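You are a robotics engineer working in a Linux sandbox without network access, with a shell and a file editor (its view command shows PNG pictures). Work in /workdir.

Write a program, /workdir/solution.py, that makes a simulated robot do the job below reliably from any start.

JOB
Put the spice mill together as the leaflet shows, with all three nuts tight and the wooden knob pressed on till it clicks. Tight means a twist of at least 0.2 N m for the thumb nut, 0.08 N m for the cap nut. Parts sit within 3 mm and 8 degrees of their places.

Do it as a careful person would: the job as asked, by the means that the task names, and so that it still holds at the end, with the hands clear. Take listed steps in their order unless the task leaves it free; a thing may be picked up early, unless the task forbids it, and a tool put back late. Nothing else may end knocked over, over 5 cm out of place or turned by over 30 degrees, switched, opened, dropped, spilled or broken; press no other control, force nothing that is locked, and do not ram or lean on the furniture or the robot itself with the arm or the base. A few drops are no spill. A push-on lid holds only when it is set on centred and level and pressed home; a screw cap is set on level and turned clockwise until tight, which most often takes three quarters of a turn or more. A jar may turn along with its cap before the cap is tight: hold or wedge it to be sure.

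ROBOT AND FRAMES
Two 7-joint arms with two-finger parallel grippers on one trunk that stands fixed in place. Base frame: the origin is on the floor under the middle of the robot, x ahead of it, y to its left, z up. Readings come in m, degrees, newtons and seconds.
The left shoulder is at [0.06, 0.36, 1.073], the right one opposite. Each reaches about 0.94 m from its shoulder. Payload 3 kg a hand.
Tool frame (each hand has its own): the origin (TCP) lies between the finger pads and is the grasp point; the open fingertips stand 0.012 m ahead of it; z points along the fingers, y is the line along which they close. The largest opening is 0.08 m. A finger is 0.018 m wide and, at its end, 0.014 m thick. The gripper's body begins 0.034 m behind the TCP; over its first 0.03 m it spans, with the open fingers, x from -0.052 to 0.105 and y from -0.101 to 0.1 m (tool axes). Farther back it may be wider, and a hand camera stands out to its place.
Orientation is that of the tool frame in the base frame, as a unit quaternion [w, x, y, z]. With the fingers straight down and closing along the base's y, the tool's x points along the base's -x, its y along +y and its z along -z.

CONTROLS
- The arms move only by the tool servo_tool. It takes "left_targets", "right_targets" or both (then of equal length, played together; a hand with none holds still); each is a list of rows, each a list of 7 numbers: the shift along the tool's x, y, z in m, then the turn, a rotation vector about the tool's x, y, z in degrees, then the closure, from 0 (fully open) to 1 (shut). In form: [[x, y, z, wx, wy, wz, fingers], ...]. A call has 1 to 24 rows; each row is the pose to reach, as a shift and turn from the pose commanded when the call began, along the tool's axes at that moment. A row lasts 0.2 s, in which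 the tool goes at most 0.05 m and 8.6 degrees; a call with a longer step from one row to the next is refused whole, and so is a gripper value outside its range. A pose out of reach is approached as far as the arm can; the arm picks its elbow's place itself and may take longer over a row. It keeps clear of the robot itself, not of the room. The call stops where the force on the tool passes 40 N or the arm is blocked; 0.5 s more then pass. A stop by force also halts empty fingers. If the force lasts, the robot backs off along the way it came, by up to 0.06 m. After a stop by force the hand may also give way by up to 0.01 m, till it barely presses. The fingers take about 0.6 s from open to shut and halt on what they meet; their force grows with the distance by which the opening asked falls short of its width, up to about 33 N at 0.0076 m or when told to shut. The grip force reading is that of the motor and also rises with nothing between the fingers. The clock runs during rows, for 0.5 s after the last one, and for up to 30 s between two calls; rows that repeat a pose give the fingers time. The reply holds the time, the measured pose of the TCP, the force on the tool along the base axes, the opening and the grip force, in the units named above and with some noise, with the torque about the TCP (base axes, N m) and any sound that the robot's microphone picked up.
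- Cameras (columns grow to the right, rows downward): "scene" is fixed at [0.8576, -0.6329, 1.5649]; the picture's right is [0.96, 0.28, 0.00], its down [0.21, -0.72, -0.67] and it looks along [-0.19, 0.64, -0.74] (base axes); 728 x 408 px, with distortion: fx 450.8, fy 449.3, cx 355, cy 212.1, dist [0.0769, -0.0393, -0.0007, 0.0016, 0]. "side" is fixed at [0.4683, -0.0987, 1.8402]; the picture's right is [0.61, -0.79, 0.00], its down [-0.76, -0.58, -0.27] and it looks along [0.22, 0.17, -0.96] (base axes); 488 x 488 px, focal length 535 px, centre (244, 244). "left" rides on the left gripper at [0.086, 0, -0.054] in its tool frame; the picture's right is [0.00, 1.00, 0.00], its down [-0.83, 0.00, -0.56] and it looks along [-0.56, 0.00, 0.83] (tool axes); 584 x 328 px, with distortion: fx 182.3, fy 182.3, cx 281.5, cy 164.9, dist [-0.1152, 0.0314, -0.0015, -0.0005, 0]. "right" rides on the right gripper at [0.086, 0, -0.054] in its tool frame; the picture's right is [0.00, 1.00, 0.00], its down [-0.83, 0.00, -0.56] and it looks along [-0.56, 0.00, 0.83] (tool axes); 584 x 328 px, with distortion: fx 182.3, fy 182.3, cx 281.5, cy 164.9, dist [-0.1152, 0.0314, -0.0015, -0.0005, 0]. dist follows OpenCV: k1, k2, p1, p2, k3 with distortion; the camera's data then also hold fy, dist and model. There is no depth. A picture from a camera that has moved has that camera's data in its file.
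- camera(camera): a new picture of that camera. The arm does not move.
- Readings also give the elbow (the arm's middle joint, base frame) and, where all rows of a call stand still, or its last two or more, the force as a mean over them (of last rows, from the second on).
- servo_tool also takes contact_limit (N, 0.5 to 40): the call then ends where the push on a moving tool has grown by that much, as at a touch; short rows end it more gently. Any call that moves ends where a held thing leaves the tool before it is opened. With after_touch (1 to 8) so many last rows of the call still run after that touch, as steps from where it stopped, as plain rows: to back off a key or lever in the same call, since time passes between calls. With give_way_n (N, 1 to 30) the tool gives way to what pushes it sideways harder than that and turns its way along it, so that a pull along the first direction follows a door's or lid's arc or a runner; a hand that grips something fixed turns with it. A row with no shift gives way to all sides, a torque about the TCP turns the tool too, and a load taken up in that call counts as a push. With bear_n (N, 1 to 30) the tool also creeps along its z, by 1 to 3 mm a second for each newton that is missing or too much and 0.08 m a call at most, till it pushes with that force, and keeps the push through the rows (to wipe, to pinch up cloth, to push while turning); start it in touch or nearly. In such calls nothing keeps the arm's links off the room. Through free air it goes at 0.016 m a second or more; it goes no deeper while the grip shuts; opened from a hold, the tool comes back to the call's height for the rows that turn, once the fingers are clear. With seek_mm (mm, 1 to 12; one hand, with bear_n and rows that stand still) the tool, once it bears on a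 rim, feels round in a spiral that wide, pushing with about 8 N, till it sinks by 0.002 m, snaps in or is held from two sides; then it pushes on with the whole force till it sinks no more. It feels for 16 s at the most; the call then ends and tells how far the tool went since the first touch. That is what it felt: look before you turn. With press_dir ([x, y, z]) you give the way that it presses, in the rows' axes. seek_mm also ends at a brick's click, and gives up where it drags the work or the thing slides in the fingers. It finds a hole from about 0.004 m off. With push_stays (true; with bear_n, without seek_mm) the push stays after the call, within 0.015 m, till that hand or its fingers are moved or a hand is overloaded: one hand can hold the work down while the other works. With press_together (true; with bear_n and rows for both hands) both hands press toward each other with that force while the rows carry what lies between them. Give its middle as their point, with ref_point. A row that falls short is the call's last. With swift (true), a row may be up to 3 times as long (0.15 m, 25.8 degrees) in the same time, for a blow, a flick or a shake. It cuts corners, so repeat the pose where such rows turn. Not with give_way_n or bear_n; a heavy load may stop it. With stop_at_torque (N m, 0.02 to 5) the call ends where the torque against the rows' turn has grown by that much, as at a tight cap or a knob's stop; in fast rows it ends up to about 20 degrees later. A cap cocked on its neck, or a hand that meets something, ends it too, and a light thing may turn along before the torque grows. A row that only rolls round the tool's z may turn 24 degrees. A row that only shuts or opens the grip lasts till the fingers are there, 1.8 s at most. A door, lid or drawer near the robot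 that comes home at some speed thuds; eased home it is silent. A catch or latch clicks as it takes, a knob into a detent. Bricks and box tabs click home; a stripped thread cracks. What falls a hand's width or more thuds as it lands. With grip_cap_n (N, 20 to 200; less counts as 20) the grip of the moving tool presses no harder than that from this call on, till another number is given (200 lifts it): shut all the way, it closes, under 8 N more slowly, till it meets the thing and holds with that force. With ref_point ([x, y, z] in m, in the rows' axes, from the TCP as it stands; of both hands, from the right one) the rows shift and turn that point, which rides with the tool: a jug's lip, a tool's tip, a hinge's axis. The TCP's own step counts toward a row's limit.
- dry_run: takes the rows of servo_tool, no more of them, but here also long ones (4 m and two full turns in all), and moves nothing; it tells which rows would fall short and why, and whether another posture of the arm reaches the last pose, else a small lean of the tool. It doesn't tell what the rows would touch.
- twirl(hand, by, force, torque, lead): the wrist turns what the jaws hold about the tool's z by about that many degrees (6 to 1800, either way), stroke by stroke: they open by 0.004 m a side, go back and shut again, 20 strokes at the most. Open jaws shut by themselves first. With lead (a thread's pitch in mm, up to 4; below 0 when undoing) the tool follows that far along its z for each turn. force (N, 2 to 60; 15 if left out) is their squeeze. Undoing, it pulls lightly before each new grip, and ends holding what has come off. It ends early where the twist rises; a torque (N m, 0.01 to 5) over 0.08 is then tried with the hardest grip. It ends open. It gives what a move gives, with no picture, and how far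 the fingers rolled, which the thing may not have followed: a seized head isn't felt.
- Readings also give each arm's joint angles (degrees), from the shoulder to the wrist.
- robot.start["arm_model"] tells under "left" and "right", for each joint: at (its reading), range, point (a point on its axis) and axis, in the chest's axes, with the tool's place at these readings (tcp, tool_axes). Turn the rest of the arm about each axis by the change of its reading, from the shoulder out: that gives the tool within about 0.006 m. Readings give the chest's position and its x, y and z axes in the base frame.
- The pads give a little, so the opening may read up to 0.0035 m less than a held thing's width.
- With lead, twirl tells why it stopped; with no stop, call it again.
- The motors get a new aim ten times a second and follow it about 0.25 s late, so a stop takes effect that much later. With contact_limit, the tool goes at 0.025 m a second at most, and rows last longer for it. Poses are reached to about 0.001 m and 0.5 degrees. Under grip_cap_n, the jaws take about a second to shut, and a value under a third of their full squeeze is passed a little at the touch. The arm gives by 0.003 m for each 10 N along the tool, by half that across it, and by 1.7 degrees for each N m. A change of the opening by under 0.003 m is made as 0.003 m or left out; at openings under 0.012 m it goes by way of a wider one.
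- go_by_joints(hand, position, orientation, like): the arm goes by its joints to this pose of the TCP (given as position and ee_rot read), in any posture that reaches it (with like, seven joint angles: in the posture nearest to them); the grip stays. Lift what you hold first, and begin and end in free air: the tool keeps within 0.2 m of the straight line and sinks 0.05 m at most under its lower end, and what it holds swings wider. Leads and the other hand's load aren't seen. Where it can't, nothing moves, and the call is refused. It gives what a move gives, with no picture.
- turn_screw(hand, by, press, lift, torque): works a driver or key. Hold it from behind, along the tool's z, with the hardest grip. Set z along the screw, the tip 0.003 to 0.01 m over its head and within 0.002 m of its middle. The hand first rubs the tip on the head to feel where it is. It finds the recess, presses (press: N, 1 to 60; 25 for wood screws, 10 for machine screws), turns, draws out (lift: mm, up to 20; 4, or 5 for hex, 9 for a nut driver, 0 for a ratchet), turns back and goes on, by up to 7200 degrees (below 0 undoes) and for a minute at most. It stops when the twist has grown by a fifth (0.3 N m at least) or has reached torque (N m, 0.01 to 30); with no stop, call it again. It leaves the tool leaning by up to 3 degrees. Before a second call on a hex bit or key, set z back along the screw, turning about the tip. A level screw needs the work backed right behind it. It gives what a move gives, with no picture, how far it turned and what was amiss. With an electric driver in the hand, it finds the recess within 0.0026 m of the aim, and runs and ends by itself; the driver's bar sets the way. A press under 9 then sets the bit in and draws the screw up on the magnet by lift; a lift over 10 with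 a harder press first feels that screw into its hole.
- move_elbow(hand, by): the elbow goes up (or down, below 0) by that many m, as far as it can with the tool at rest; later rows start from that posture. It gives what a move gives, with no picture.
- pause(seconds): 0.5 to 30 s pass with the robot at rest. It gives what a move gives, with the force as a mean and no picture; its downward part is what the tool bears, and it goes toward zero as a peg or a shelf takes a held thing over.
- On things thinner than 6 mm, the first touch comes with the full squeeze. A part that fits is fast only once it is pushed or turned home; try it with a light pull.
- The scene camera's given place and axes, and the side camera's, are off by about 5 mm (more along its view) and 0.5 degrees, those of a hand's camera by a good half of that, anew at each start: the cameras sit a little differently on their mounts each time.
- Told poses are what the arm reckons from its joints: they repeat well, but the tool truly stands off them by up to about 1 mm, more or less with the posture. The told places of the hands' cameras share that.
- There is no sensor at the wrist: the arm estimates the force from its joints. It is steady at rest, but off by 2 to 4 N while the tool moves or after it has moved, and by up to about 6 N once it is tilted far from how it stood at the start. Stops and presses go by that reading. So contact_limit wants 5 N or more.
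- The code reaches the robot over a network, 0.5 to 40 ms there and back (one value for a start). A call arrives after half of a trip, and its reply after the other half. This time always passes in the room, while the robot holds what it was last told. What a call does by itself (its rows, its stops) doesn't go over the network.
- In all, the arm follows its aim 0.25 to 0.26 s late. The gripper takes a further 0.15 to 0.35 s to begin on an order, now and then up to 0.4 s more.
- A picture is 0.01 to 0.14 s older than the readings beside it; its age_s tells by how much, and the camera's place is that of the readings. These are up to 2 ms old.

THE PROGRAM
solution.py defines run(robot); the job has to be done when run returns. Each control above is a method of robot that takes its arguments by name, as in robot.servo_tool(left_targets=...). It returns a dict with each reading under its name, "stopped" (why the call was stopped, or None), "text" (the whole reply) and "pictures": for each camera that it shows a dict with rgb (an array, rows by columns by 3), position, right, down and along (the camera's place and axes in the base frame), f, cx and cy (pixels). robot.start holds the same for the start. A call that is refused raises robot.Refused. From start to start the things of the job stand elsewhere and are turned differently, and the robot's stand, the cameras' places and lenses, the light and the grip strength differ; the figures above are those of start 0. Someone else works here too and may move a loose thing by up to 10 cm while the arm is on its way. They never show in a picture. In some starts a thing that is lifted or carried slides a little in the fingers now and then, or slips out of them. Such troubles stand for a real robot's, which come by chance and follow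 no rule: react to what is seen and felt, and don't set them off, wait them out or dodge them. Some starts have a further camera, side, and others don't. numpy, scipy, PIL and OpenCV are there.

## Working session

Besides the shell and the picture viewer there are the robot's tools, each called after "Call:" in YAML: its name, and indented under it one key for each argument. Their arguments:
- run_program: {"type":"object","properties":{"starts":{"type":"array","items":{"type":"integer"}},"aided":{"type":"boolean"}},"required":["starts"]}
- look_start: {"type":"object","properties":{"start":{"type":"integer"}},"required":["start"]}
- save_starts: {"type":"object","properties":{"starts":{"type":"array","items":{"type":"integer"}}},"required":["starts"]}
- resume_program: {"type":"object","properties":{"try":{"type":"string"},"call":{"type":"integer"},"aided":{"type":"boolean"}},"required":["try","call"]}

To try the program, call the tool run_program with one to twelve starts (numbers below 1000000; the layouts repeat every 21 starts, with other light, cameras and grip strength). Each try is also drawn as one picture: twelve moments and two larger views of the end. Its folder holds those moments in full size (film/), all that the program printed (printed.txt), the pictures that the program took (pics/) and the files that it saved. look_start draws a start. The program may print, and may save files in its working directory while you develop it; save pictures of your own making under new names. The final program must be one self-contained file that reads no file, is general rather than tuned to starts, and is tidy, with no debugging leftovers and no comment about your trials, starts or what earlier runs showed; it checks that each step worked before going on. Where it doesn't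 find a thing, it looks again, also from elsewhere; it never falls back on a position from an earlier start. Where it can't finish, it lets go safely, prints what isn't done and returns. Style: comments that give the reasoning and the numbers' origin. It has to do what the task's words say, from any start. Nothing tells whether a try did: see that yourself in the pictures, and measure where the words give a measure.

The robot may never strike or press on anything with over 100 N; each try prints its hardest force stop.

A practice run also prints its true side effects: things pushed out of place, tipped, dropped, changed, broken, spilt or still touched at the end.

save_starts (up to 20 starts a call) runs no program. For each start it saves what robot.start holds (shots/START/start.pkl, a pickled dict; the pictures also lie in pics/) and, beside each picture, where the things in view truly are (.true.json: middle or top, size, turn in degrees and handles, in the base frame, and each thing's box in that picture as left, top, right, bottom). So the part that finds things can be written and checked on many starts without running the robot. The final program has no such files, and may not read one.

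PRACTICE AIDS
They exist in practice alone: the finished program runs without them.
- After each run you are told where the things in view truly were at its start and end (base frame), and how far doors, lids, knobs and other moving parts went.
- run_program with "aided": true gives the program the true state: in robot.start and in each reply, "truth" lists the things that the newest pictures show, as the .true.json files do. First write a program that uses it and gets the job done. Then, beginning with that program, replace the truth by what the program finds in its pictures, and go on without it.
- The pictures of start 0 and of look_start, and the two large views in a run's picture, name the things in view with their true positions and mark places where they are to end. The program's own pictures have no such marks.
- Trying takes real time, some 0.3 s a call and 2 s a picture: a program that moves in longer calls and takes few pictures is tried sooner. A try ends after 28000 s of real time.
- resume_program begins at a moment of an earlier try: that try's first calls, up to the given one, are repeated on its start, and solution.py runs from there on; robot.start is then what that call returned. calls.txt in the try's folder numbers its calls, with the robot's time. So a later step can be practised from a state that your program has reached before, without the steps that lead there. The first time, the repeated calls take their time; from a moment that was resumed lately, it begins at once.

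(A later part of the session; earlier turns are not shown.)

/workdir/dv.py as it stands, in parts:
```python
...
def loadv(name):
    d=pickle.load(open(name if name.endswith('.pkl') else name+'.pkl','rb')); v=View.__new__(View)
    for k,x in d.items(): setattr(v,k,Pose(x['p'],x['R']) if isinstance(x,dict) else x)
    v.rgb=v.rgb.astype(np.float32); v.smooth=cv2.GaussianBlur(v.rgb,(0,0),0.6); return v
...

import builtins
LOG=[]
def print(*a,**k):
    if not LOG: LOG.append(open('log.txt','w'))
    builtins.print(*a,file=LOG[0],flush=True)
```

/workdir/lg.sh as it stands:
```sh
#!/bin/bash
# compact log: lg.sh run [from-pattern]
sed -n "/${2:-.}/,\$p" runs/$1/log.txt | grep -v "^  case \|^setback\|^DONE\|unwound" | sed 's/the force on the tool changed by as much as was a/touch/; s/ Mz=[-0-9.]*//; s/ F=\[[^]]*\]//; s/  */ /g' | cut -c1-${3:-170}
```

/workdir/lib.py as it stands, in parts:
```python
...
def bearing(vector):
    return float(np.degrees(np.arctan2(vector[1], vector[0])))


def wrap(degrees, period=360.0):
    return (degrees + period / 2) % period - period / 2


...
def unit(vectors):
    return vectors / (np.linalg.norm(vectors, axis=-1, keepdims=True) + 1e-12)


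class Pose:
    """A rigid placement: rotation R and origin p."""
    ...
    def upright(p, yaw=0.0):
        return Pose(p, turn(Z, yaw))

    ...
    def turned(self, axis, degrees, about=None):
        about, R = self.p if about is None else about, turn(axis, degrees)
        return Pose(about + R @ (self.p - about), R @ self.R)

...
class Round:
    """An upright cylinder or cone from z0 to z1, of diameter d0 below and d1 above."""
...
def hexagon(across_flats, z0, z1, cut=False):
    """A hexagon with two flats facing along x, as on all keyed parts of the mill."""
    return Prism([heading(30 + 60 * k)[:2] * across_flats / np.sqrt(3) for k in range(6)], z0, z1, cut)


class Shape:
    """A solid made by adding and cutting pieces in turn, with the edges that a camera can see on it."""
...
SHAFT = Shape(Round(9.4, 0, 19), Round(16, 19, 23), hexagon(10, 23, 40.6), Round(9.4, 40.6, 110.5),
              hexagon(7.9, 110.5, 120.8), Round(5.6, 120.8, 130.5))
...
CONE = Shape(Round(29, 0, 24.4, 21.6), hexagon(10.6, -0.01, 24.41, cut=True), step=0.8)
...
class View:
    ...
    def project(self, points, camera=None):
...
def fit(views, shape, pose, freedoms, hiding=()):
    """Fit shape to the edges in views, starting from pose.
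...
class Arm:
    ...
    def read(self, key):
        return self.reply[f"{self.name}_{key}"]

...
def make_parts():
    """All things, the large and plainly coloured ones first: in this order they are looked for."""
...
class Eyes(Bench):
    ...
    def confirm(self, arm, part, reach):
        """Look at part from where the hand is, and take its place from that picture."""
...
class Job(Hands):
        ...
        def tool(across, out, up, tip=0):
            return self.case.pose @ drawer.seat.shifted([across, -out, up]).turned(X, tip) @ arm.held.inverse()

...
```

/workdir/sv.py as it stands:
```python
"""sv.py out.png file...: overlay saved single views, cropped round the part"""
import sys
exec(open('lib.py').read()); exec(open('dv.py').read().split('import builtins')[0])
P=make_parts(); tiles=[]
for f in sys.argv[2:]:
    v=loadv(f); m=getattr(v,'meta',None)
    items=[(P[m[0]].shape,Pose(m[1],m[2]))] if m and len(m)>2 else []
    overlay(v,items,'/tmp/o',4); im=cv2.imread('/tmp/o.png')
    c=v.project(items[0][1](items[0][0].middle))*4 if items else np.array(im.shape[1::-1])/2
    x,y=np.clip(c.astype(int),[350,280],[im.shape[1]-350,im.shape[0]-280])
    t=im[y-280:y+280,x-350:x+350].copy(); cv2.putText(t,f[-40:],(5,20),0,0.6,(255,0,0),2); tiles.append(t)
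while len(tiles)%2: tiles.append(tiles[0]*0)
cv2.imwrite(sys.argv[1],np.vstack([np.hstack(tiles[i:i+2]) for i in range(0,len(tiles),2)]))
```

```bash
cd /workdir; cat > ms.sh <<'EOF'
#!/bin/bash
# ms.sh run [before] [after] [width]: the mishaps with context
./lg.sh $1 . ${4:-210} | grep -v "twirl\|confirm.*q 0.[6-9]\|found.*err [0-3]\.[0-9] \|^ *[~^]\|^ unwind" | sed 's/Mishap//; s/ yaw \([-0-9.]*\) lean 0.0/ y\1/g; s/; the commanded pose//' | grep -B${2:-4} -A${3:-4} "MISHAP"
EOF
chmod +x ms.sh; ./ms.sh 033_start21 5 5
```

```text
 insert t=258 p=[759.8 88.2 850.1] w=44.8 g=31.8 ring 0.01 [0. 0. 0.] 0
 #68 inspect ring high -0.1 lean 0 q 0.94
 truth ring [765. 87. 824.] tilt 0 | in case [ 0. 0. 84.] -60
plan hopper at [918.2 340.4 740. ] y0.0: left cost 0.6 tilt 43->43 wind 10->18 goal [764.5 87.6 837. ] y7.8 t=264
 grasped t=281 p=[911.4 377.4 779.4] w=4.3 g=32.1 4.0
MISHAP ('the left arm was held up on its way, or lost its load') ["t=286 p=[844.2 269.9 998.8] w=0.0 g=25.1 the held thing left the tool {'heard': 'thud'}"]
 truth hopper [666. 479. 739.] tilt 145 | in case [-362.9 -178.3 -1. ] 154
#78 survey t=325 cpu=48 {'hopper': (691, 532, 740, 180)}
 found holder 0.52 [776.3 238.4 740. ] y24.3[err 9.4 0d tilt 0]
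 #89 examined hopper 0.61 [690.5 532.1 781.7] yaw 180.0 lean 180.0[err 0.5 0d tilt 180]
plan hopper at [690.5 532.1 781.7] yaw 180.0 lean 180.0: None
plan hopper at [690.5 532.1 781.7] yaw 180.0 lean 180.0: left cost 39.3 tilt 50->30 wind 90->0 goal [667.2 340. 787.8] yaw 90.0 lean 100.0 t=340
 #94 confirm hopper moved [0.2 0.3] -2.6 lean 180 q 0.59
 #95 confirm hopper moved [-1.3 -2. ] -1.1 lean 180 q 0.44
MISHAP ('the hopper is not where it was') ['t=350 p=[691.5 526.9 779.3] w=75.9 g=0.2 ']
#99 survey t=393 cpu=58 {'hopper': (691, 532, 740, 180)}
 found holder 0.51 [776.3 238.3 740. ] y24.1[err 9.3 0d tilt 0]
plan hopper at [690.5 533.9 781.7] yaw -175.3 lean 180.0: None
plan hopper at [690.5 533.9 781.7] yaw -175.3 lean 180.0: left cost 39.4 tilt 50->30 wind 90->0 goal [667.2 340. 787.8] yaw 90.8 lean 100.0 t=393
 #114 confirm hopper moved [0.1 0.1] -2.5 lean 180 q 0.58
 #115 confirm hopper moved [0. 0.] -2.9 lean 180 q 0.42
 grasped t=409 p=[690.1 528.8 780.2] w=61.0 g=32.1 60
 #121 examined hopper 0.71 [669.3 339.5 768.6] yaw 179.0 lean 74.0[err 19.3 0d tilt 75]
plan hopper at [669.3 339.5 768.6] yaw 179.0 lean 74.0: None
plan hopper at [669.3 339.5 768.6] yaw 179.0 lean 74.0: left cost 3.0 tilt 32->43 wind 149->19 goal [650. 340. 740.] y49.0 t=449
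MISHAP ('the fingers did not get down to the hopper') ['t=466 p=[637.3 374.3 830.8] w=20.3 g=0.1 touch ']
#128 survey t=506 cpu=68 {'hopper': (650, 340, 722, 75)}
 found hopper 0.82 [669.4 339.8 768.6] yaw 178.8 lean 74.0[err 19.4 0d tilt 75]
plan hopper at [669.4 339.8 768.6] yaw 178.8 lean 74.0: None
plan hopper at [669.4 339.8 768.6] yaw 178.8 lean 74.0: left cost 3.0 tilt 32->43 wind 148->19 goal [650. 340. 740.] y48.8 t=506
MISHAP ('the fingers did not get down to the hopper') ['t=520 p=[638.8 374.1 832.2] w=20.0 g=0.0 touch ']
#144 survey t=560 cpu=72 {'hopper': (650, 340, 722, 75)}
 found hopper 0.83 [669.5 339.6 768.6] yaw 178.6 lean 74.0[err 19.5 0d tilt 75]
plan hopper at [669.5 339.6 768.6] yaw 178.6 lean 74.0: None
plan hopper at [669.5 339.6 768.6] yaw 178.6 lean 74.0: left cost 3.0 tilt 32->43 wind 148->19 goal [650. 340. 740.] y48.6 t=560
MISHAP ('the fingers did not get down to the hopper') ['t=575 p=[638.1 374.5 830.9] w=20.0 g=0.1 touch ']
#162 survey t=614 cpu=76 {'hopper': (650, 339, 722, 75)}
 found hopper 0.83 [669.5 339.2 768.6] yaw 178.9 lean 74.0[err 19.5 0d tilt 75]
plan hopper at [669.5 339.2 768.6] yaw 178.9 lean 74.0: None
plan hopper at [669.5 339.2 768.6] yaw 178.9 lean 74.0: left cost 3.0 tilt 32->43 wind 149->19 goal [650. 340. 740.] y48.9 t=614
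MISHAP ('the fingers did not get down to the hopper') ['t=628 p=[638.2 374.1 831.1] w=20.0 g=0.0 touch ']
#180 survey t=669 cpu=81 {'hopper': (650, 339, 722, 75)}
 found hopper 0.83 [669.5 339.3 768.6] yaw 178.9 lean 74.0[err 19.5 0d tilt 75]
plan hopper at [669.5 339.3 768.6] yaw 178.9 lean 74.0: None
plan hopper at [669.5 339.3 768.6] yaw 178.9 lean 74.0: left cost 3.0 tilt 32->43 wind 149->19 goal [650. 340. 740.] y48.9 t=669
MISHAP ('the fingers did not get down to the hopper') ['t=684 p=[638.6 373.4 831.2] w=20.3 g=0.0 touch ']
#198 survey t=723 cpu=85 {'hopper': (650, 339, 722, 75)}
 found hopper 0.84 [669.7 339.4 768.6] yaw 178.2 lean 74.0[err 19.7 0d tilt 75]
plan hopper at [669.7 339.4 768.6] yaw 178.2 lean 74.0: None
plan hopper at [669.7 339.4 768.6] yaw 178.2 lean 74.0: left cost 3.0 tilt 32->43 wind 148->18 goal [650. 340. 740.] y48.2 t=723
MISHAP ('the fingers did not get down to the hopper') ['t=737 p=[638.6 373.5 830.4] w=20.0 g=0.0 touch ']
not done: mount the hopper; mount the bridge; mount the bush; mount the thumb nut; mount the second thumb nut; tighten the second thumb nut; tighten the thumb nut; mount the spacer; mount the crank; mount the c
```

```bash
cd /workdir && ./ms.sh 033_start24 5 6
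```

```text
 insert t=419 p=[738. 69.9 879.8] w=8.4 g=37.5 touch cone 34.91 [ 0.92 -2.54 0. ] 0
 insert t=423 p=[739. 69.8 880.7] w=8.4 g=37.7 touch cone 35.81 [ 1.74 -2.07 0. ] 0
 insert t=427 p=[739.2 70.6 881.8] w=8.5 g=38.1 touch cone 36.91 [ 2.34 -1.35 0. ] 0
 insert t=431 p=[740. 71.6 882.8] w=8.5 g=38.3 touch cone 37.91 [ 2.66 -0.47 0. ] 0
 insert t=436 p=[740.3 71.8 883.6] w=8.5 g=38.1 touch cone 38.71 [2.66 0.47 0. ] 0
MISHAP ('the cone does not go onto its place') ['t=436 p=[740.4 72.1 883.7] w=8.5 g=38.2 ']
 truth cone [748. 68. 829.] tilt 6 | in case [-1.4 1.7 89. ] 37
MISHAP ('the left arm was held up on its way, or lost its load') ['t=444 p=[737.5 311.3 803.7] w=8.4 g=37.7 the force on the tool passed its limit at 40 N (t ']
 truth cone [744. 313. 760.] tilt 12 | in case [-240.2 -53.1 20. ] 70
#101 survey t=489 cpu=48 {'shaft': (785, 343, 733, 66), 'cone': (762, 330, 735, 67)}
 found cone 0.28 [744.7 312.1 740. ] yaw -16.7 lean 0.6[err 24.9 29d tilt 67]
 #115 examined cone 0.47 [ 954.1 -102.4 754.5] yaw -5.9 lean 99.0[err 473.1 -20d tilt 67]
 found cone 0.53 [ 954.1 -102.4 754.5] yaw -5.9 lean 99.0[err 473.1 -20d tilt 67]
plan cone at [ 954.1 -102.4 754.5] yaw -5.9 lean 99.0: None
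MISHAP ('no hand can get at the cone') ['t=510 p=[ 915.9 -169.6 803. ] w=80.0 g=0.0 ']
#119 survey t=547 cpu=60 {'shaft': (785, 343, 733, 66), 'cone': (762, 330, 735, 67)}
 found cone 0.37 [ 948.7 -102.5 754.5] yaw 5.4 lean 99.0[err 471.1 -9d tilt 67]
 #133 examined cone 0.49 [762.4 318. 754.5] yaw -65.2 lean 99.0[err 12.0 -19d tilt 67]
 found cone 0.55 [762.4 318. 754.5] yaw -65.2 lean 99.0[err 12.0 -19d tilt 67]
plan cone at [762.4 318. 754.5] yaw -65.2 lean 99.0: None
plan cone at [762.4 318. 754.5] yaw -65.2 lean 99.0: left cost 34.1 tilt 0->0 wind 25->90 goal [740.6 380. 754.5] yaw -0.0 lean 99.0 t=565
 #137 confirm cone moved [-6.9 -6.1] -1.8 lean 99 q 0.42
plan cone at [755.6 311.9 754.5] yaw -67.0 lean 99.0: left cost 34.2 tilt 0->0 wind 23->90 goal [760.6 320. 754.5] yaw -0.0 lean 99.0 t=573
 #139 confirm cone moved [-0.2 -0. ] -3.5 lean 99 q 0.40
 #140 confirm cone moved [-1.8 -0.4] -0.6 lean 99 q 0.37
 #141 confirm cone moved [-2.5 -1.2] 0.6 lean 99 q 0.30
MISHAP ('the cone is not where it was') ['t=580 p=[750.1 322.4 756.6] w=40.6 g=0.0 ']
#143 survey t=618 cpu=79 {'shaft': (785, 343, 733, 66), 'cone': (762, 330, 735, 67)}
 found cone 0.40 [747.5 314.5 754.5] yaw -79.7 lean 99.0[err 21.2 26d tilt 67]
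 #157 examined cone 0.43 [759.8 330.8 764.4] yaw -171.5 lean 180.0[err 2.3 -5d tilt 67]
 found cone 0.55 None
 #160 inspect cone high 6.0 lean 0 q 0.44
MISHAP ('the cone was not found') ['t=641 p=[626.4 96.7 917.1] w=79.6 g=0.1 ']
#164 survey t=681 cpu=92 {'shaft': (785, 343, 733, 66), 'cone': (762, 330, 735, 67)}
 #177 examined cone 0.48 [ 955.4 -103.2 754.5] yaw -8.2 lean 99.0[err 474.4 -22d tilt 67]
 found cone 0.54 [ 955.4 -103.2 754.5] yaw -8.2 lean 99.0[err 474.4 -22d tilt 67]
plan cone at [ 955.4 -103.2 754.5] yaw -8.2 lean 99.0: None
MISHAP ('no hand can get at the cone') ['t=702 p=[ 914.4 -170.6 805.3] w=80.0 g=0.2 ']
#181 survey t=738 cpu=105 {'shaft': (785, 343, 733, 66), 'cone': (762, 330, 735, 67)}
 found cone 0.11 [953.9 -99.1 754.5] yaw -11.3 lean 99.0[err 470.0 -25d tilt 67]
 #195 examined cone 0.48 [761.4 317.6 754.5] yaw -67.7 lean 99.0[err 12.4 -22d tilt 67]
 found cone 0.53 [761.4 317.6 754.5] yaw -67.7 lean 99.0[err 12.4 -22d tilt 67]
plan cone at [761.4 317.6 754.5] yaw -67.7 lean 99.0: None
plan cone at [761.4 317.6 754.5] yaw -67.7 lean 99.0: left cost 34.2 tilt 0->0 wind 22->90 goal [760.6 320. 754.5] yaw -0.0 lean 99.0 t=755
 #199 confirm cone moved [-6.2 -5.6] -3.5 lean 99 q 0.34
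plan cone at [755.3 312. 754.5] yaw -71.2 lean 99.0: left cost 34.2 tilt 0->0 wind 19->90 goal [760.6 320. 754.5] yaw -0.0 lean 99.0 t=763
 #201 confirm cone moved [-0.4 -0. ] -3.1 lean 99 q 0.44
 #202 confirm cone moved [-2.6 -0.6] -1.5 lean 99 q 0.38
 #203 confirm cone moved [-2.2 -0.2] -1.5 lean 99 q 0.29
MISHAP ('the cone is not where it was') ['t=770 p=[749.1 323.1 756.3] w=40.6 g=0.1 ']
#205 survey t=808 cpu=122 {'shaft': (785, 343, 733, 66), 'cone': (762, 330, 735, 67)}
 found cone 0.39 [747. 314.7 754.5] yaw -81.3 lean 99.0[err 21.4 25d tilt 67]
 #219 examined cone 0.45 [763.7 318.8 754.5] yaw -65.1 lean 99.0[err 11.3 -19d tilt 67]
 found cone 0.57 [763.7 318.8 754.5] yaw -65.1 lean 99.0[err 11.3 -19d tilt 67]
plan cone at [763.7 318.8 754.5] yaw -65.1 lean 99.0: None
plan cone at [763.7 318.8 754.5] yaw -65.1 lean 99.0: left cost 34.1 tilt 0->0 wind 25->90 goal [740.6 380. 754.5] yaw -0.0 lean 99.0 t=825
--
 #225 confirm cone moved [-0.2 -0.2] -0.2 lean 99 q 0.38
 grasped t=838 p=[757.2 326.9 756.7] w=27.1 g=37.6 24.4
 #227 examined cone 0.67 [725.8 378.5 754.5] yaw -91.2 lean 99.0[err 10.6 -28d tilt 97]
plan cone at [725.8 378.5 754.5] yaw -91.2 lean 99.0: None
plan cone at [725.8 378.5 754.5] yaw -91.2 lean 99.0: left cost 33.9 tilt 0->0 wind -1->90 goal [740.6 360. 754.5] yaw -0.0 lean 99.0 t=858
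MISHAP ('the fingers did not get down to the cone') ['t=869 p=[727.3 390.3 769.2] w=40.0 g=0.5 touch ']
not done: mount the cone; mount the ring; mount the hopper; mount the bridge; mount the bush; mount the thumb nut; mount the second thumb nut; tighten the second thumb nut; tighten the thumb nut; mount the spac
```

```bash
cd /workdir && ./lg.sh 033_start24 "plan cone" 150 | head -16; for s in 27 28 34 37 40 41; do echo "== $s"; ./ms.sh 033_start$s 3 2 190 | grep -v "^#.*survey.*{}"; done | head -170
```

```text
plan cone at [738.9 316.7 740. ] yaw -9.6 lean 0.0: left cost 2.7 tilt 42->42 wind 25->-10 goal [742.9 71.9 830. ] yaw -44.6 lean 0.0 t=197
 unwind t=200 p=[622.2 100.3 917.5] w=40.9 g=0.1 [76.8, 38.5, -61.6, 131.7, -43.1, -25.5, -109.9]
 #51 confirm cone moved [-0.9 -1. ] -0.5 lean 0 q 0.89
 #52 confirm cone moved [ 0.3 -0. ] 0.0 lean 0 q 0.86
 #53 confirm cone moved [ 0.3 -0.3] 0.0 lean 0 q 0.73
 grasped t=213 p=[733.4 313.2 760.9] w=24.3 g=37.7 25.5
 #55 sight cone moved [0. 0.4 0. ] 0.0 q 0.77 | slid [-0.5 0.5 -3.2] q 0.76 w=24.3
 insert t=230 p=[736.8 72.9 861.1] w=24.3 g=38.4 touch cone 16.21 [0. 0. 0.] 0
 insert t=236 p=[736.8 72.2 861.5] w=24.1 g=38.3 touch cone 16.61 [0. 0. 0.] 10
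 insert t=241 p=[736.7 73.6 861.2] w=24.1 g=37.8 touch cone 16.31 [0. 0. 0.] -10
 insert t=247 p=[736.4 66.3 863.4] w=24.0 g=38.0 touch cone 18.51 [0. 0. 0.] 20
 insert t=254 p=[737.3 74. 861.4] w=23.7 g=38.1 touch cone 16.51 [0. 0. 0.] -20
 insert t=259 p=[735.4 67.7 865.5] w=23.2 g=38.3 touch cone 20.61 [0. 0. 0.] 30
 insert t=265 p=[737. 71.5 863.9] w=23.2 g=38.1 touch cone 19.01 [0.78 0.45 0. ] 0
 insert t=270 p=[736.1 71.9 864. ] w=23.1 g=38.4 touch cone 19.11 [0. 0.9 0. ] 0
 insert t=275 p=[735.7 71.5 863.8] w=22.9 g=38.2 touch cone 18.91 [-0.78 0.45 0. ] 0
== 27
 truth shaft [777. 89. 800.] tilt 0 | in case [ 0. 0. 60.] -30
plan cone at [758. 313.9 740. ] y9.4: left cost 3.3 tilt 42->42 wind -21->0 goal [776.2 89.7 830. ] y30.2 t=188
 grasped t=199 p=[751.6 315.9 761. ] w=24.2 g=42.7 25.5
MISHAP Refused('it found no way there; nothing moved') ["t=206 p=[766.7 128.1 983.6] w=24.2 g=42.8 {'left hand out of reach, approached as far as the arm can': 'row 1 (row 1: joint 5, 6 at i
 truth cone [773. 126. 963.] tilt 0 | in case [-37. -4. 223.] 43
--
 truth bush [777. 90. 880.] tilt 0 | in case [ -1. 0. 140.] -14
plan thumb nut at [ 858.9 -307.6 740. ] y0.0: right cost 1.5 tilt 35->35 wind 30->10 goal [777.3 138.9 896. ] y-19.5 t=546
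 #149 confirm thumb nut moved [2.4 1.4] 0.0 lean 0 q 0.10
MISHAP ('the thumb nut is not where it was') ['t=554 p=[ 858.7 -307.8 759. ] w=42.4 g=0.1 ']
 found thumb nut 0.00 [ 863.1 -307.6 740. ] y0.0[err 51.3 0d tilt 0]
== 28
 #53 sight shaft moved [0.6 0.4 0. ] 0.0 q 0.75 | slid [0.9 0.3 0.9] q 0.75 w=9.1
 insert t=251 p=[790.2 94.3 900.7] w=9.1 g=30.2 shaft -0.4 [0. 0. 0.] 0
 #57 inspect shaft high 9.9 lean 0 q 0.73
MISHAP ('the shaft is not down on its place') ['t=258 p=[668.1 116.9 918.4] w=15.1 g=0.1 ']
 #62 inspect shaft high 10.5 lean 0 q 0.66
--
 truth bush [791. 94. 880.] tilt 0 | in case [ -1. 1. 140.] -17
plan thumb nut at [ 825.7 -328.6 740. ] y0.0: right cost 1.9 tilt 45->45 wind 0->9 goal [790.9 143.4 896. ] y9.2 t=606
 grasped t=621 p=[ 824.3 -328.9 759. ] w=26.2 g=30.8 26.8
MISHAP Refused('it found no way there; nothing moved') ['t=629 p=[ 754. -193.3 1070.5] w=26.2 g=29.4 ']
 truth thumb nut [ 789. -205. 740.] tilt 0 | in case [298. 4.2 0. ] -17
 truth second thumb nut [ 755. -193. 1052.] tilt 0 | in case [286.6 -30. 312. ] 32
--
 insert t=1276 p=[790. 92.2 947.3] w=25.9 g=29.8 cap nut 6.6 [0. 0. 0.] 0
 #250 inspect cap nut high 0.8 lean 0 q 0.94
 truth cap nut [790. 92. 928.] tilt 0 | in case [ 1. 1. 188.] -1
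MISHAP ('the right arm fell short') ["t=1291 p=[827.5 -21.6 958.7] w=69.8 g=0.1 {'right hand out of reach, approached as far as the arm can': 'row 6 (row 6: the arm is stretched; short
#257 survey t=1329 cpu=87 {'crank': (790, 92, 895, 12)}
MISHAP ('the right arm fell short') ["t=1349 p=[826.5 -21.5 960.6] w=69.8 g=0.2 {'right hand out of reach, approached as far as the arm can': 'row 6 (row 6: the arm is stretched; short
#266 survey t=1386 cpu=90 {'crank': (790, 92, 895, 12)}
 #271 confirm crank moved [ 0.2 -0.3] -5.4 lean 6 q 0.58
== 34
 grasped t=403 p=[748.2 -92.8 766.3] w=22.6 g=25.8 23.4
 rake t=414 p=[690.7 -60.6 814.5] w=28.6 g=0.1 50 3.54
 #109 confirm bridge moved [ 8. -7.3] -3.5 lean 0 q 0.20
MISHAP ('the bridge is not where it was') ['t=420 p=[ 883.7 -124. 801.9] w=59.7 g=0.1 ']
 found bridge -0.00 [ 845.7 -120.5 740. ] y95.1[err 60.3 -9d tilt 0]
--
 #263 sight knob moved [-0.5 -0.9 0. ] 0.0 q 0.81 | slid [-0. -1.1 1. ] q 0.84 w=24.8
 insert t=1501 p=[746.8 -15.9 951.3] w=24.8 g=26.3 knob -4.0 [0. 0. 0.] 0
 #268 inspect knob high -2.2 lean 0 q 0.41
MISHAP ('the knob is not down on its place') ['t=1507 p=[665.3 86. 990.3] w=30.7 g=0.0 ']
 #273 examined knob 0.00 None
 found knob 0.21 None
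 #276 inspect knob high -1.4 lean 0 q 0.36
MISHAP ('not found: knob') ['t=1574 p=[662.4 50.3 990.5] w=79.8 g=0.0 ']
 found knob 0.16 None
 #283 inspect knob high -2.0 lean 0 q 0.39
MISHAP ('not found: knob') ['t=1616 p=[666.2 88. 989.4] w=80.0 g=0.0 ']
 #288 examined knob 0.00 None
 found knob 0.21 None
 #291 inspect knob high 9.6 lean 0 q 0.06
MISHAP ('the knob was not found') ['t=1674 p=[663.3 54.7 989.7] w=80.0 g=0.1 ']
 #300 examined knob 0.00 None
 found knob 0.22 None
 #303 inspect knob high 10.5 lean 0 q 0.08
MISHAP ('the knob was not found') ['t=1738 p=[670.5 18.4 989.8] w=79.8 g=0.0 ']
 found knob 0.18 None
 #310 inspect knob high 9.1 lean 0 q 0.07
MISHAP ('the knob was not found') ['t=1781 p=[662.5 55.4 988.4] w=80.0 g=0.0 ']
 found knob 0.18 None
 #317 inspect knob high 8.7 lean 0 q 0.06
MISHAP ('the knob was not found') ['t=1828 p=[665.9 86.5 989.7] w=80.0 g=0.1 ']
 found knob 0.19 None
 #328 inspect knob high 8.9 lean 0 q 0.06
MISHAP ('the knob was not found') ['t=1878 p=[660.8 56.6 988.5] w=80.0 g=0.0 ']
not done: set the knob on; press the knob home; check the crank's turn
== 37
 truth drawer [710.5 48.4 754. ] tilt 0 | in case [ -0.6 -51.7 14. ] 0
plan shaft at [847.9 225.6 747. ] y1.4: left cost 0.2 tilt 35->35 wind -9->-11 goal [756.1 72.8 800.5] y-0.9 t=214
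 #47 confirm shaft moved [0.3 0. ] 0.0 lean 0 q 0.47
MISHAP ('the shaft is not where it was') ['t=223 p=[848.7 225. 867.9] w=25.7 g=0.1 ']
plan shaft at [847.6 224.1 747. ] y22.4: left cost 0.2 tilt 35->35 wind 2->-21 goal [755.4 72.9 800.5] y-0.7 t=264
== 40
plan cone at [793.6 285. 740. ] y30.7: left cost 8.1 tilt 42->42 wind -9->19 goal [764.1 82.9 830. ] y59.4 t=242
 #61 confirm cone moved [0.5 0. ] 0.0 lean 0 q 0.58
 grasped t=263 p=[787.6 286. 760.8] w=24.4 g=38.8 25.5
MISHAP Refused('it found no way there; nothing moved') ["t=269 p=[772.9 194.3 985.2] w=24.4 g=39.3 {'left hand out of reach, approached as far as the arm can': 'row 1 (row 1: joint 5, 6 at i
 truth cone [779. 195. 964.] tilt 0 | in case [-90.7 67.4 224. ] -10
--
 truth cone [764. 83. 824.] tilt 0 | in case [ 0. 0. 84.] 24
plan ring at [691.3 317.6 740. ] y57.9: left cost 5.0 tilt 42->42 wind 28->29 goal [764.6 83.6 824. ] y59.0 t=392
 grasped t=403 p=[686.5 313.7 766. ] w=44.8 g=38.8 44.6
MISHAP ('the left arm was held up on its way, or lost its load') ['t=406 p=[687. 314.5 860.2] w=0.0 g=27.3 the held thing left the tool ']
 truth ring [605. 293. 740.] tilt 180 | in case [-260.8 -37.3 0. ] 0
#103 survey t=445 cpu=63 {'ring': (605, 293, 740, 180)}
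== 41
 #53 sight cone moved [-0.4 -0.5 0. ] 0.0 q 0.72 | slid [-1. -0.4 -3.8] q 0.88 w=24.2
 insert t=222 p=[767.5 83.6 861.6] w=24.2 g=42.7 touch cone 12.44 [0. 0. 0.] 0
 #57 inspect cone high 16.0 lean 0 q 0.84
MISHAP ('the cone is not down on its place') ['t=230 p=[650.4 106.7 917.2] w=30.0 g=0.0 ']
 #62 inspect cone high 16.0 lean 0 q 0.84
--
 grasped t=314 p=[768.6 85.6 861.4] w=24.6 g=42.7 25.5
plan cone at [650.6 159.5 740. ] y76.6: right cost 2.9 tilt 42->42 wind 37->-21 goal [774.1 84. 830. ] y19.4 t=327
 grasped t=340 p=[645.9 156.7 760.6] w=24.6 g=42.9 25.5
MISHAP ('the right arm was held up on its way, or lost its load') ['t=343 p=[645.8 156.3 866.2] w=0.0 g=31.1 the held thing left the tool ']
 truth cone [651. 160. 740.] tilt 0 | in case [ -54.5 -134.5 0. ] 55
--
 truth cone [774. 84. 824.] tilt 0 | in case [ 0.2 -1. 84. ] -2
plan ring at [636.6 380.8 740. ] y17.2: left cost 4.2 tilt 42->42 wind 47->-11 goal [775.2 85.2 824. ] y-40.9 t=553
 grasped t=573 p=[632.1 374.5 765.9] w=44.5 g=43.1 44.6
MISHAP ('the ring was held up or lost') ['t=574 p=[632.6 374.1 789.4] w=13.7 g=0.1 the held thing left the tool ']
 truth ring [638. 381. 740.] tilt 0 | in case [-265.4 -191.2 0. ] 3
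--
 truth bridge [775. 85. 880.] tilt 0 | in case [ -1. -0.2 140. ] -179
plan bush at [ 694.8 -102.5 740. ] y0.0: left cost 3.0 tilt 35->35 wind -30->-11 goal [774.5 85.1 880. ] y19.0 t=808
 grasped t=829 p=[ 692.5 -104.2 766. ] w=23.0 g=42.8 23.4
MISHAP ('the bush was held up or lost') ['t=830 p=[ 692.6 -104. 791. ] w=0.0 g=29.7 the held thing left the tool ']
 truth bush [ 695. -103. 740.] tilt 0 | in case [198.8 -42.8 0. ] -16
```

```bash
cd /workdir && cat > crop2.py <<'EOF'
import sys
exec(open('lib.py').read()); exec(open('dv.py').read().split('import builtins')[0])
P=make_parts(); tiles=[]
for f in sys.argv[4:]:
    v=loadv(f); m=v.meta; s=int(sys.argv[2])
    im=cv2.resize(v.rgb.astype(np.uint8),None,fx=s,fy=s,interpolation=cv2.INTER_CUBIC)[...,::-1]
    c=v.project(Pose(m[1],m[2])(Z*float(sys.argv[3])))*s
    x,y=np.clip(c.astype(int),[175,230],[im.shape[1]-175,im.shape[0]-230])
    t=im[y-230:y+230,x-175:x+175].copy(); cv2.putText(t,f[-28:],(5,20),0,0.6,(255,0,0),2); tiles.append(t)
while len(tiles)%4: tiles.append(tiles[0]*0)
cv2.imwrite(sys.argv[1],np.vstack([np.hstack(tiles[i:i+4]) for i in range(0,len(tiles),4)]))
EOF
python3 crop2.py /tmp/a.png 6 75 $(ls runs/033_start24/*confirm_shaft* | sed -n '1p;3p') $(ls runs/033_start24/*{sight,inspect}_shaft*|head -2) $(ls runs/033_start37/*confirm_shaft* | tail -3| sed -n '1p;3p') $(ls runs/033_start37/*{sight,inspect}_shaft* |head -2); for s in 24 27 37; do grep -n "40 N\|force" runs/033_start$s/calls.txt | head -3; done; grep -h -B2 "MISHAP Refused" runs/033_*/log.txt | grep unwind | cut -c1-200
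```

```text
  unwind t=206 p=[767.2 127.7 981.1] F=[-0.9 -1.6 -2. ] Mz=-0.02 w=24.2 g=42.9  {'left hand out of reach, approached as far as the arm can': 'row 9 (row 9: joint 5, 6 at its end (1 is at the shoulder)
  unwind t=628 p=[ 812.3 -180.2  979.3] F=[-0.1 -0.6 -1. ] Mz=-0.07 w=26.2 g=29.9  {'right hand out of reach, approached as far as the arm can': 'row 7 (row 7: joint 5, 6 at its end (1 is at the shoul
  unwind t=268 p=[774.1 193.7 981.1] F=[ 1.7 -1.5  0.1] Mz=-0.11 w=24.4 g=39.3  {'left hand out of reach, approached as far as the arm can': 'row 5 (row 5: joint 5, 6 at its end (1 is at the shoulder)
```

View /tmp/a.png

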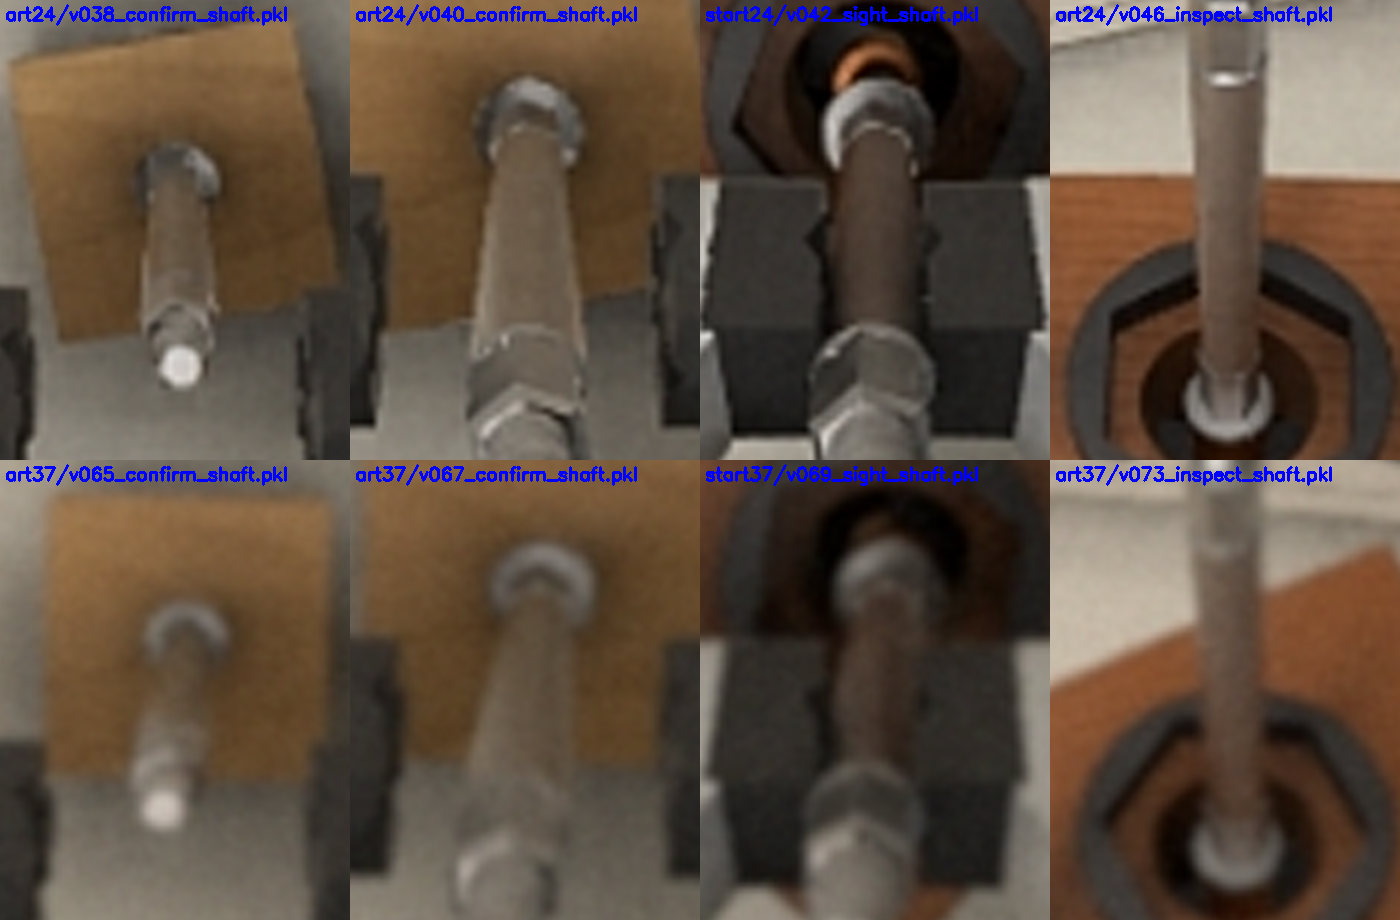

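```bash
cd /workdir && grep -n "passed its limit" runs/033_*/log.txt | cut -c1-260; cat > t5.py <<'EOF'
import sys,glob,re
exec(open('lib.py').read()); exec(open('dv.py').read().split('import builtins')[0])
TIP=Shape(Round(9.4,106,110.5),hexagon(7.9,110.5,120.8),Round(5.6,120.8,130.5),step=0.4)
for d in sorted(glob.glob('runs/03[013]_*')):
    f=sorted(glob.glob(d+'/*sight_shaft*'))[-1]; log=open(d+'/log.txt').read()
    t=wrap(float(re.search(r'truth shaft .*\] (-?\d+)\n',log).group(1)),60)
    v=loadv(f); m=v.meta; p0=Pose.upright(m[1],Pose(m[1],m[2]).yaw); pads=unit(v.tool.R[:,1]*[1,1,0])
    fr=[("slide",np.cross(pads,Z),1.5),("slide",pads,1)]
    p1,q1=fit([v],SHAFT,p0,fr)
    res=[fit([v],TIP,p1.turned(Z,a),[*fr,("spin",Z,5),("slide",Z,1.5)]) for a in range(-30,30,10)]
    b=max(res,key=lambda r:r[1])
    print(d,'true',t,'seen',round(wrap(b[0].yaw-p0.yaw,60)),'dz',round(b[0].p[2]-p0.p[2],1),[f"{wrap(r[0].yaw-p0.yaw,60):.0f}:{r[1]:.2f}" for r in res])
EOF
python3 t5.py; grep -h " sight " runs/03[13]_*/log.txt | awk '{n=$3; if(n=="second"||n=="thumb")n="nut"; print n, $0}' | sed 's/#[0-9]* sight.*moved \[[^]]*\] *[-0-9.]* q//; s/ w=.*//; s/| slid \[ *[-0-9.]* *[-0-9.]* //; s/\]//' | awk '{printf "%s %s %s\n",$1,$3,$5-$2}' | awk '$2<-2 || $1=="cone"' | sort | tr '\n' ';'
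```

```text
runs/033_start24/log.txt:106:MISHAP Mishap('the left arm was held up on its way, or lost its load') ['t=444 p=[737.5 311.3 803.7] F=[ 3.3 -1.   2.2] Mz=-0.12 w=8.4 g=37.7  the force on the tool passed its limit at 40 N (t ']
runs/030_start12 true -1.0 seen 1 dz 1.6 ['25:0.61', '-7:0.66', '-6:0.65', '1:0.68', '1:0.68', '18:0.64']
runs/030_start2 true 0.0 seen 4 dz 3.3 ['20:0.63', '1:0.72', '1:0.70', '1:0.72', '2:0.72', '4:0.72']
runs/031_start0 true -30.0 seen -30 dz 2.1 ['25:0.72', '-30:0.80', '-28:0.76', '0:0.66', '23:0.70', '25:0.72']
runs/031_start2 true 1.0 seen 1 dz 2.6 ['25:0.60', '0:0.70', '1:0.70', '1:0.69', '1:0.69', '2:0.67']
runs/031_start4 true -30.0 seen -29 dz 0.9 ['-29:0.66', '-29:0.67', '-26:0.66', '10:0.58', '10:0.58', '30:0.66']
runs/031_start9 true -30.0 seen 30 dz 4.8 ['30:0.65', '-28:0.62', '-24:0.58', '-13:0.52', '10:0.47', '27:0.63']
runs/033_start21 true -30.0 seen -30 dz -0.8 ['30:0.77', '-30:0.78', '-4:0.72', '-4:0.72', '27:0.75', '29:0.77']
runs/033_start24 true -29.0 seen -30 dz 1.7 ['-30:0.81', '-30:0.81', '-1:0.61', '7:0.66', '19:0.66', '29:0.81']
runs/033_start27 true -30.0 seen -29 dz 0.7 ['30:0.71', '-30:0.71', '-29:0.73', '-21:0.69', '28:0.68', '30:0.71']
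runs/033_start28 true -30.0 seen 30 dz -5.3 ['29:0.41', '30:0.66', '-10:0.59', '-10:0.60', '19:0.45', '27:0.37']
runs/033_start34 true 0.0 seen 1 dz 1.3 ['27:0.57', '0:0.66', '1:0.70', '2:0.67', '2:0.67', '26:0.58']
runs/033_start37 true 9.0 seen 4 dz 4.6 ['-12:0.59', '-2:0.59', '4:0.59', '3:0.45', '18:0.58', '18:0.58']
runs/033_start40 true -29.0 seen -26 dz 1.8 ['-27:0.78', '-27:0.78', '-26:0.78', '-6:0.59', '30:0.73', '-28:0.77']
runs/033_start41 true -30.0 seen 30 dz 3.7 ['-26:0.65', '-26:0.64', '-12:0.56', '-8:0.55', '12:0.56', '30:0.70']
cone -0.6 0;cone -1. 0.01;cone -1.1 0.02;cone -1.3 0.02;cone -2. 0.04;cone -2.6 0.07;cone -2.7 0.04;cone -3. 0.01;cone -3.2 -0.01;cone -3.3 0.11;cone -3.8 0.14;cone -3.8 0.16;cone -4.4 0.11;ring -2.2 0.07;shaft -2.3 0.04;
```

```bash
cd /workdir && cat > t5.py <<'EOF'
import sys,glob,re
exec(open('lib.py').read()); exec(open('dv.py').read().split('import builtins')[0])
for d in sorted(glob.glob('runs/03[013]_*')):
    f=sorted(glob.glob(d+'/*sight_cone*'))[-1]; log=open(d+'/log.txt').read()
    m=re.search(r'truth cone .*\] (-?\d+)\n(plan ring|plan \w+ at)',log); ins=re.findall(r'insert .*cone (\S+) \[.*\] (-?\d+)\n',log)
    if not m: continue
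    t=wrap(float(m.group(1))-float(ins[-1][1]),60)
    v=loadv(f); m=v.meta; p0=Pose.upright(m[1],Pose(m[1],m[2]).yaw); pads=unit(v.tool.R[:,1]*[1,1,0])
    fr=[("slide",np.cross(pads,Z),3),("slide",pads,1)]
    p1,q1=fit([v],CONE,p0,fr)
    b=fit([v],CONE,p1,[("slide",np.cross(pads,Z),1),("slide",pads,.5),("spin",Z,25)])
    print(d,'true',t,'seen',round(wrap(b[0].yaw-p0.yaw,60)),round(q1,2),round(b[1],2),'grip',round(wrap(bearing(v.tool.R[:,1])+90-p0.yaw,60)),ins[-4:],v.width)
EOF
python3 t5.py; python3 sv.py /tmp/a.png $(ls runs/033_start41/*sight_cone* | head -1) runs/033_start34/v268* runs/033_start34/v263*  runs/033_start24/v115_ex0.pkl; ./lg.sh 033_start34 "twirl.*rose" 150 | tail -n +1 | grep -v twirl | sed -n '/ aim /,/MISHAP/p' | head -20
```

```text
runs/030_start12 true 0.0 seen 11 0.84 0.78 grip -30 [('3.0', '0')] 24.400000000000002
runs/030_start2 true -4.0 seen -4 0.65 0.67 grip -25 [('3.41', '0')] 24.400000000000002
runs/031_start0 true -27.0 seen -26 0.58 0.78 grip 20 [('3.01', '0')] 24.7
runs/031_start2 true 21.0 seen -2 0.64 0.62 grip 25 [('16.31', '0'), ('16.11', '10'), ('3.91', '-10')] 24.8
runs/031_start4 true 1.0 seen -7 0.59 0.6 grip 20 [('14.22', '0'), ('14.62', '10'), ('14.12', '-10'), ('3.22', '20')] 22.9
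runs/031_start9 true 21.0 seen 10 0.59 0.67 grip 30 [('3.51', '0')] 24.6
runs/033_start21 true -29.0 seen -7 0.66 0.68 grip -25 [('3.31', '0')] 24.299999999999997
runs/033_start27 true 1.0 seen -5 0.71 0.71 grip 20 [('16.2', '0'), ('16.4', '10'), ('17.0', '-10'), ('3.9', '20')] 23.8
runs/033_start28 true -1.0 seen -5 0.8 0.82 grip 25 [('16.51', '0'), ('16.61', '10'), ('16.31', '-10'), ('3.41', '20')] 24.6
runs/033_start34 true 2.0 seen -3 0.68 0.67 grip 25 [('2.71', '0')] 24.400000000000002
runs/033_start37 true 1.0 seen -2 0.7 0.73 grip 25 [('3.21', '0')] 24.5
runs/033_start40 true 4.0 seen 1 0.82 0.82 grip 15 [('16.71', '0'), ('16.91', '10'), ('20.81', '-10'), ('3.51', '20')] 24.400000000000002
runs/033_start41 true -2.0 seen -4 0.72 0.74 grip 20 [('17.6', '0'), ('17.9', '0'), ('17.6', '0'), ('5.0', '0')] 24.6
 aim t=1468 p=[666. 87.2 979.9] w=36.2 g=0.1 0.53 0.02
 #255 confirm crank moved [-0.1 -0.3] -0.7 lean 2 q 0.83
 aim 1.27
 truth crank [787.4 58.7 910. ] tilt 1 | in case [ 1. 0.9 170. ] -2
 truth shaft [787. 59. 800.] tilt 1 | in case [ 0.9 0.5 60. ] -15
 truth cone [788. 60. 824.] tilt 1 | in case [-0.5 0.9 84. ] -15
plan knob at [ 674.2 -230.1 740. ] yaw 0.0 lean 0.0: left cost 0.1 tilt 35->35 wind -30->-19 goal [745.8 -16.2 917. ] yaw 11.4 lean 0.0 t=1473
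 #259 confirm knob moved [ 0.1 -0.1] 0.0 lean 0 q 0.89
 #260 confirm knob moved [-0.2 -0.2] 0.0 lean 0 q 0.83
 #261 confirm knob moved [-0.2 -0. ] 0.0 lean 0 q 0.82
 grasped t=1488 p=[ 674.4 -231. 773.3] w=24.8 g=26.2 25.8
 #263 sight knob moved [-0.5 -0.9 0. ] 0.0 q 0.81 | slid [-0. -1.1 1. ] q 0.84 w=24.8
 #265 confirm crank moved [-0. -0.] -0.3 lean 2 q 0.81
 insert t=1501 p=[746.8 -15.9 951.3] w=24.8 g=26.3 knob -4.0 [0. 0. 0.] 0
 #268 inspect knob high -2.2 lean 0 q 0.41
MISHAP Mishap('the knob is not down on its place') ['t=1507 p=[665.3 86. 990.3] w=30.7 g=0.0 ']
```

View /tmp/a.png

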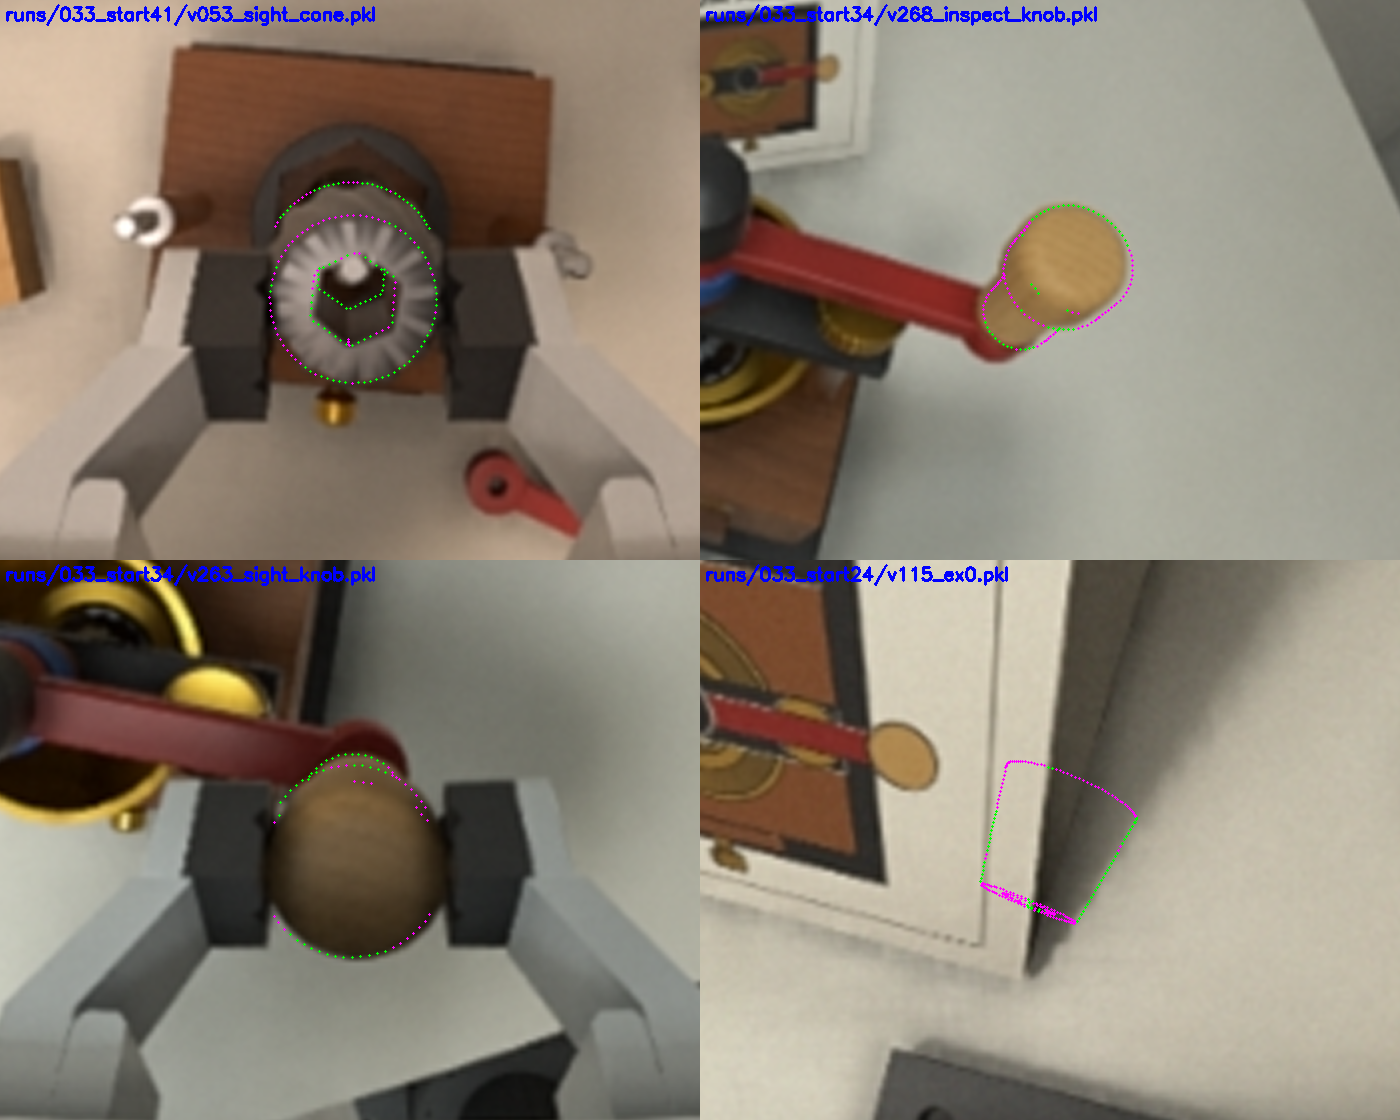

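```bash
cd /workdir && cat > t5.py <<'EOF'
import sys,glob,re
exec(open('lib.py').read()); exec(open('dv.py').read().split('import builtins')[0])
V=[]
for d in sorted(glob.glob('runs/03[013]_*')):
    f=sorted(glob.glob(d+'/*sight_cone*'))[-1]; log=open(d+'/log.txt').read()
    m=re.search(r'truth cone .*\] (-?\d+)\n(plan ring|plan \w+ at)',log); ins=re.findall(r'insert .*cone (\S+) \[.*\] (-?\d+)\n',log)
    if not m: continue
    v=loadv(f); V.append((d,v,wrap(float(m.group(1))-float(ins[-1][1]),60)))
for db,dt,h,af in [(29,21.6,24.4,10.6),(29,20.4,24,10.6),(28.4,20.4,24,10.4),(28.4,19.8,24,10.4),(29,20.8,24,10.4),(28,20.4,24,10.2)]:
    S=Shape(Round(db,0,h,dt),hexagon(af,-0.01,h+.01,cut=True),step=0.8); out=[]; Q=[]; DZ=[]
    for d,v,t in V:
        m=v.meta; p0=Pose.upright(m[1],Pose(m[1],m[2]).yaw); pads=unit(v.tool.R[:,1]*[1,1,0])
        fr=[("slide",np.cross(pads,Z),2),("slide",pads,1)]
        b=max((fit([v],S,p0.turned(Z,a),[*fr,("spin",Z,8)]) for a in (-30,-15,0,15)),key=lambda r:r[1])
        z=fit([v],S,b[0],[*fr,("slide",Z,4)])
        out.append(f"{t:.0f}/{wrap(b[0].yaw-p0.yaw,60):.0f}"); Q.append(b[1]); DZ.append(z[0].p[2]-p0.p[2])
    print((db,dt,h,af),np.mean(Q).round(3),np.median(DZ).round(1),' '.join(out),flush=True)
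EOF
python3 t5.py; python3 crop2.py /tmp/a.png 5 20 $(for s in 030_start12 031_start0 031_start2 031_start9 033_start21 033_start27 033_start37 033_start40; do ls runs/$s/*sight_cone* | tail -1; done)
```

```text
(29, 21.6, 24.4, 10.6) 0.756 -2.3 0/8 -4/-4 -27/-26 21/17 1/-14 21/18 -29/-29 1/-6 -1/-4 2/-2 1/-2 4/1 -2/-3
(29, 20.4, 24, 10.6) 0.795 0.9 0/-2 -4/-4 -27/-25 21/17 1/-2 21/19 -29/-29 1/-1 -1/-4 2/1 1/-3 4/1 -2/-3
(28.4, 20.4, 24, 10.4) 0.791 1.8 0/2 -4/-4 -27/-25 21/17 1/-1 21/19 -29/-29 1/-4 -1/-5 2/0 1/-3 4/1 -2/-3
(28.4, 19.8, 24, 10.4) 0.736 3.4 0/-2 -4/-5 -27/-25 21/17 1/-12 21/19 -29/-28 1/-3 -1/-6 2/-1 1/-5 4/1 -2/-4
(29, 20.8, 24, 10.4) 0.805 0.7 0/-2 -4/-5 -27/-26 21/17 1/-1 21/16 -29/-29 1/-4 -1/-5 2/3 1/-6 4/1 -2/-6
(28, 20.4, 24, 10.2) 0.763 2.5 0/-5 -4/-7 -27/-25 21/17 1/-0 21/14 -29/-29 1/-5 -1/-5 2/-1 1/-6 4/0 -2/-8
```

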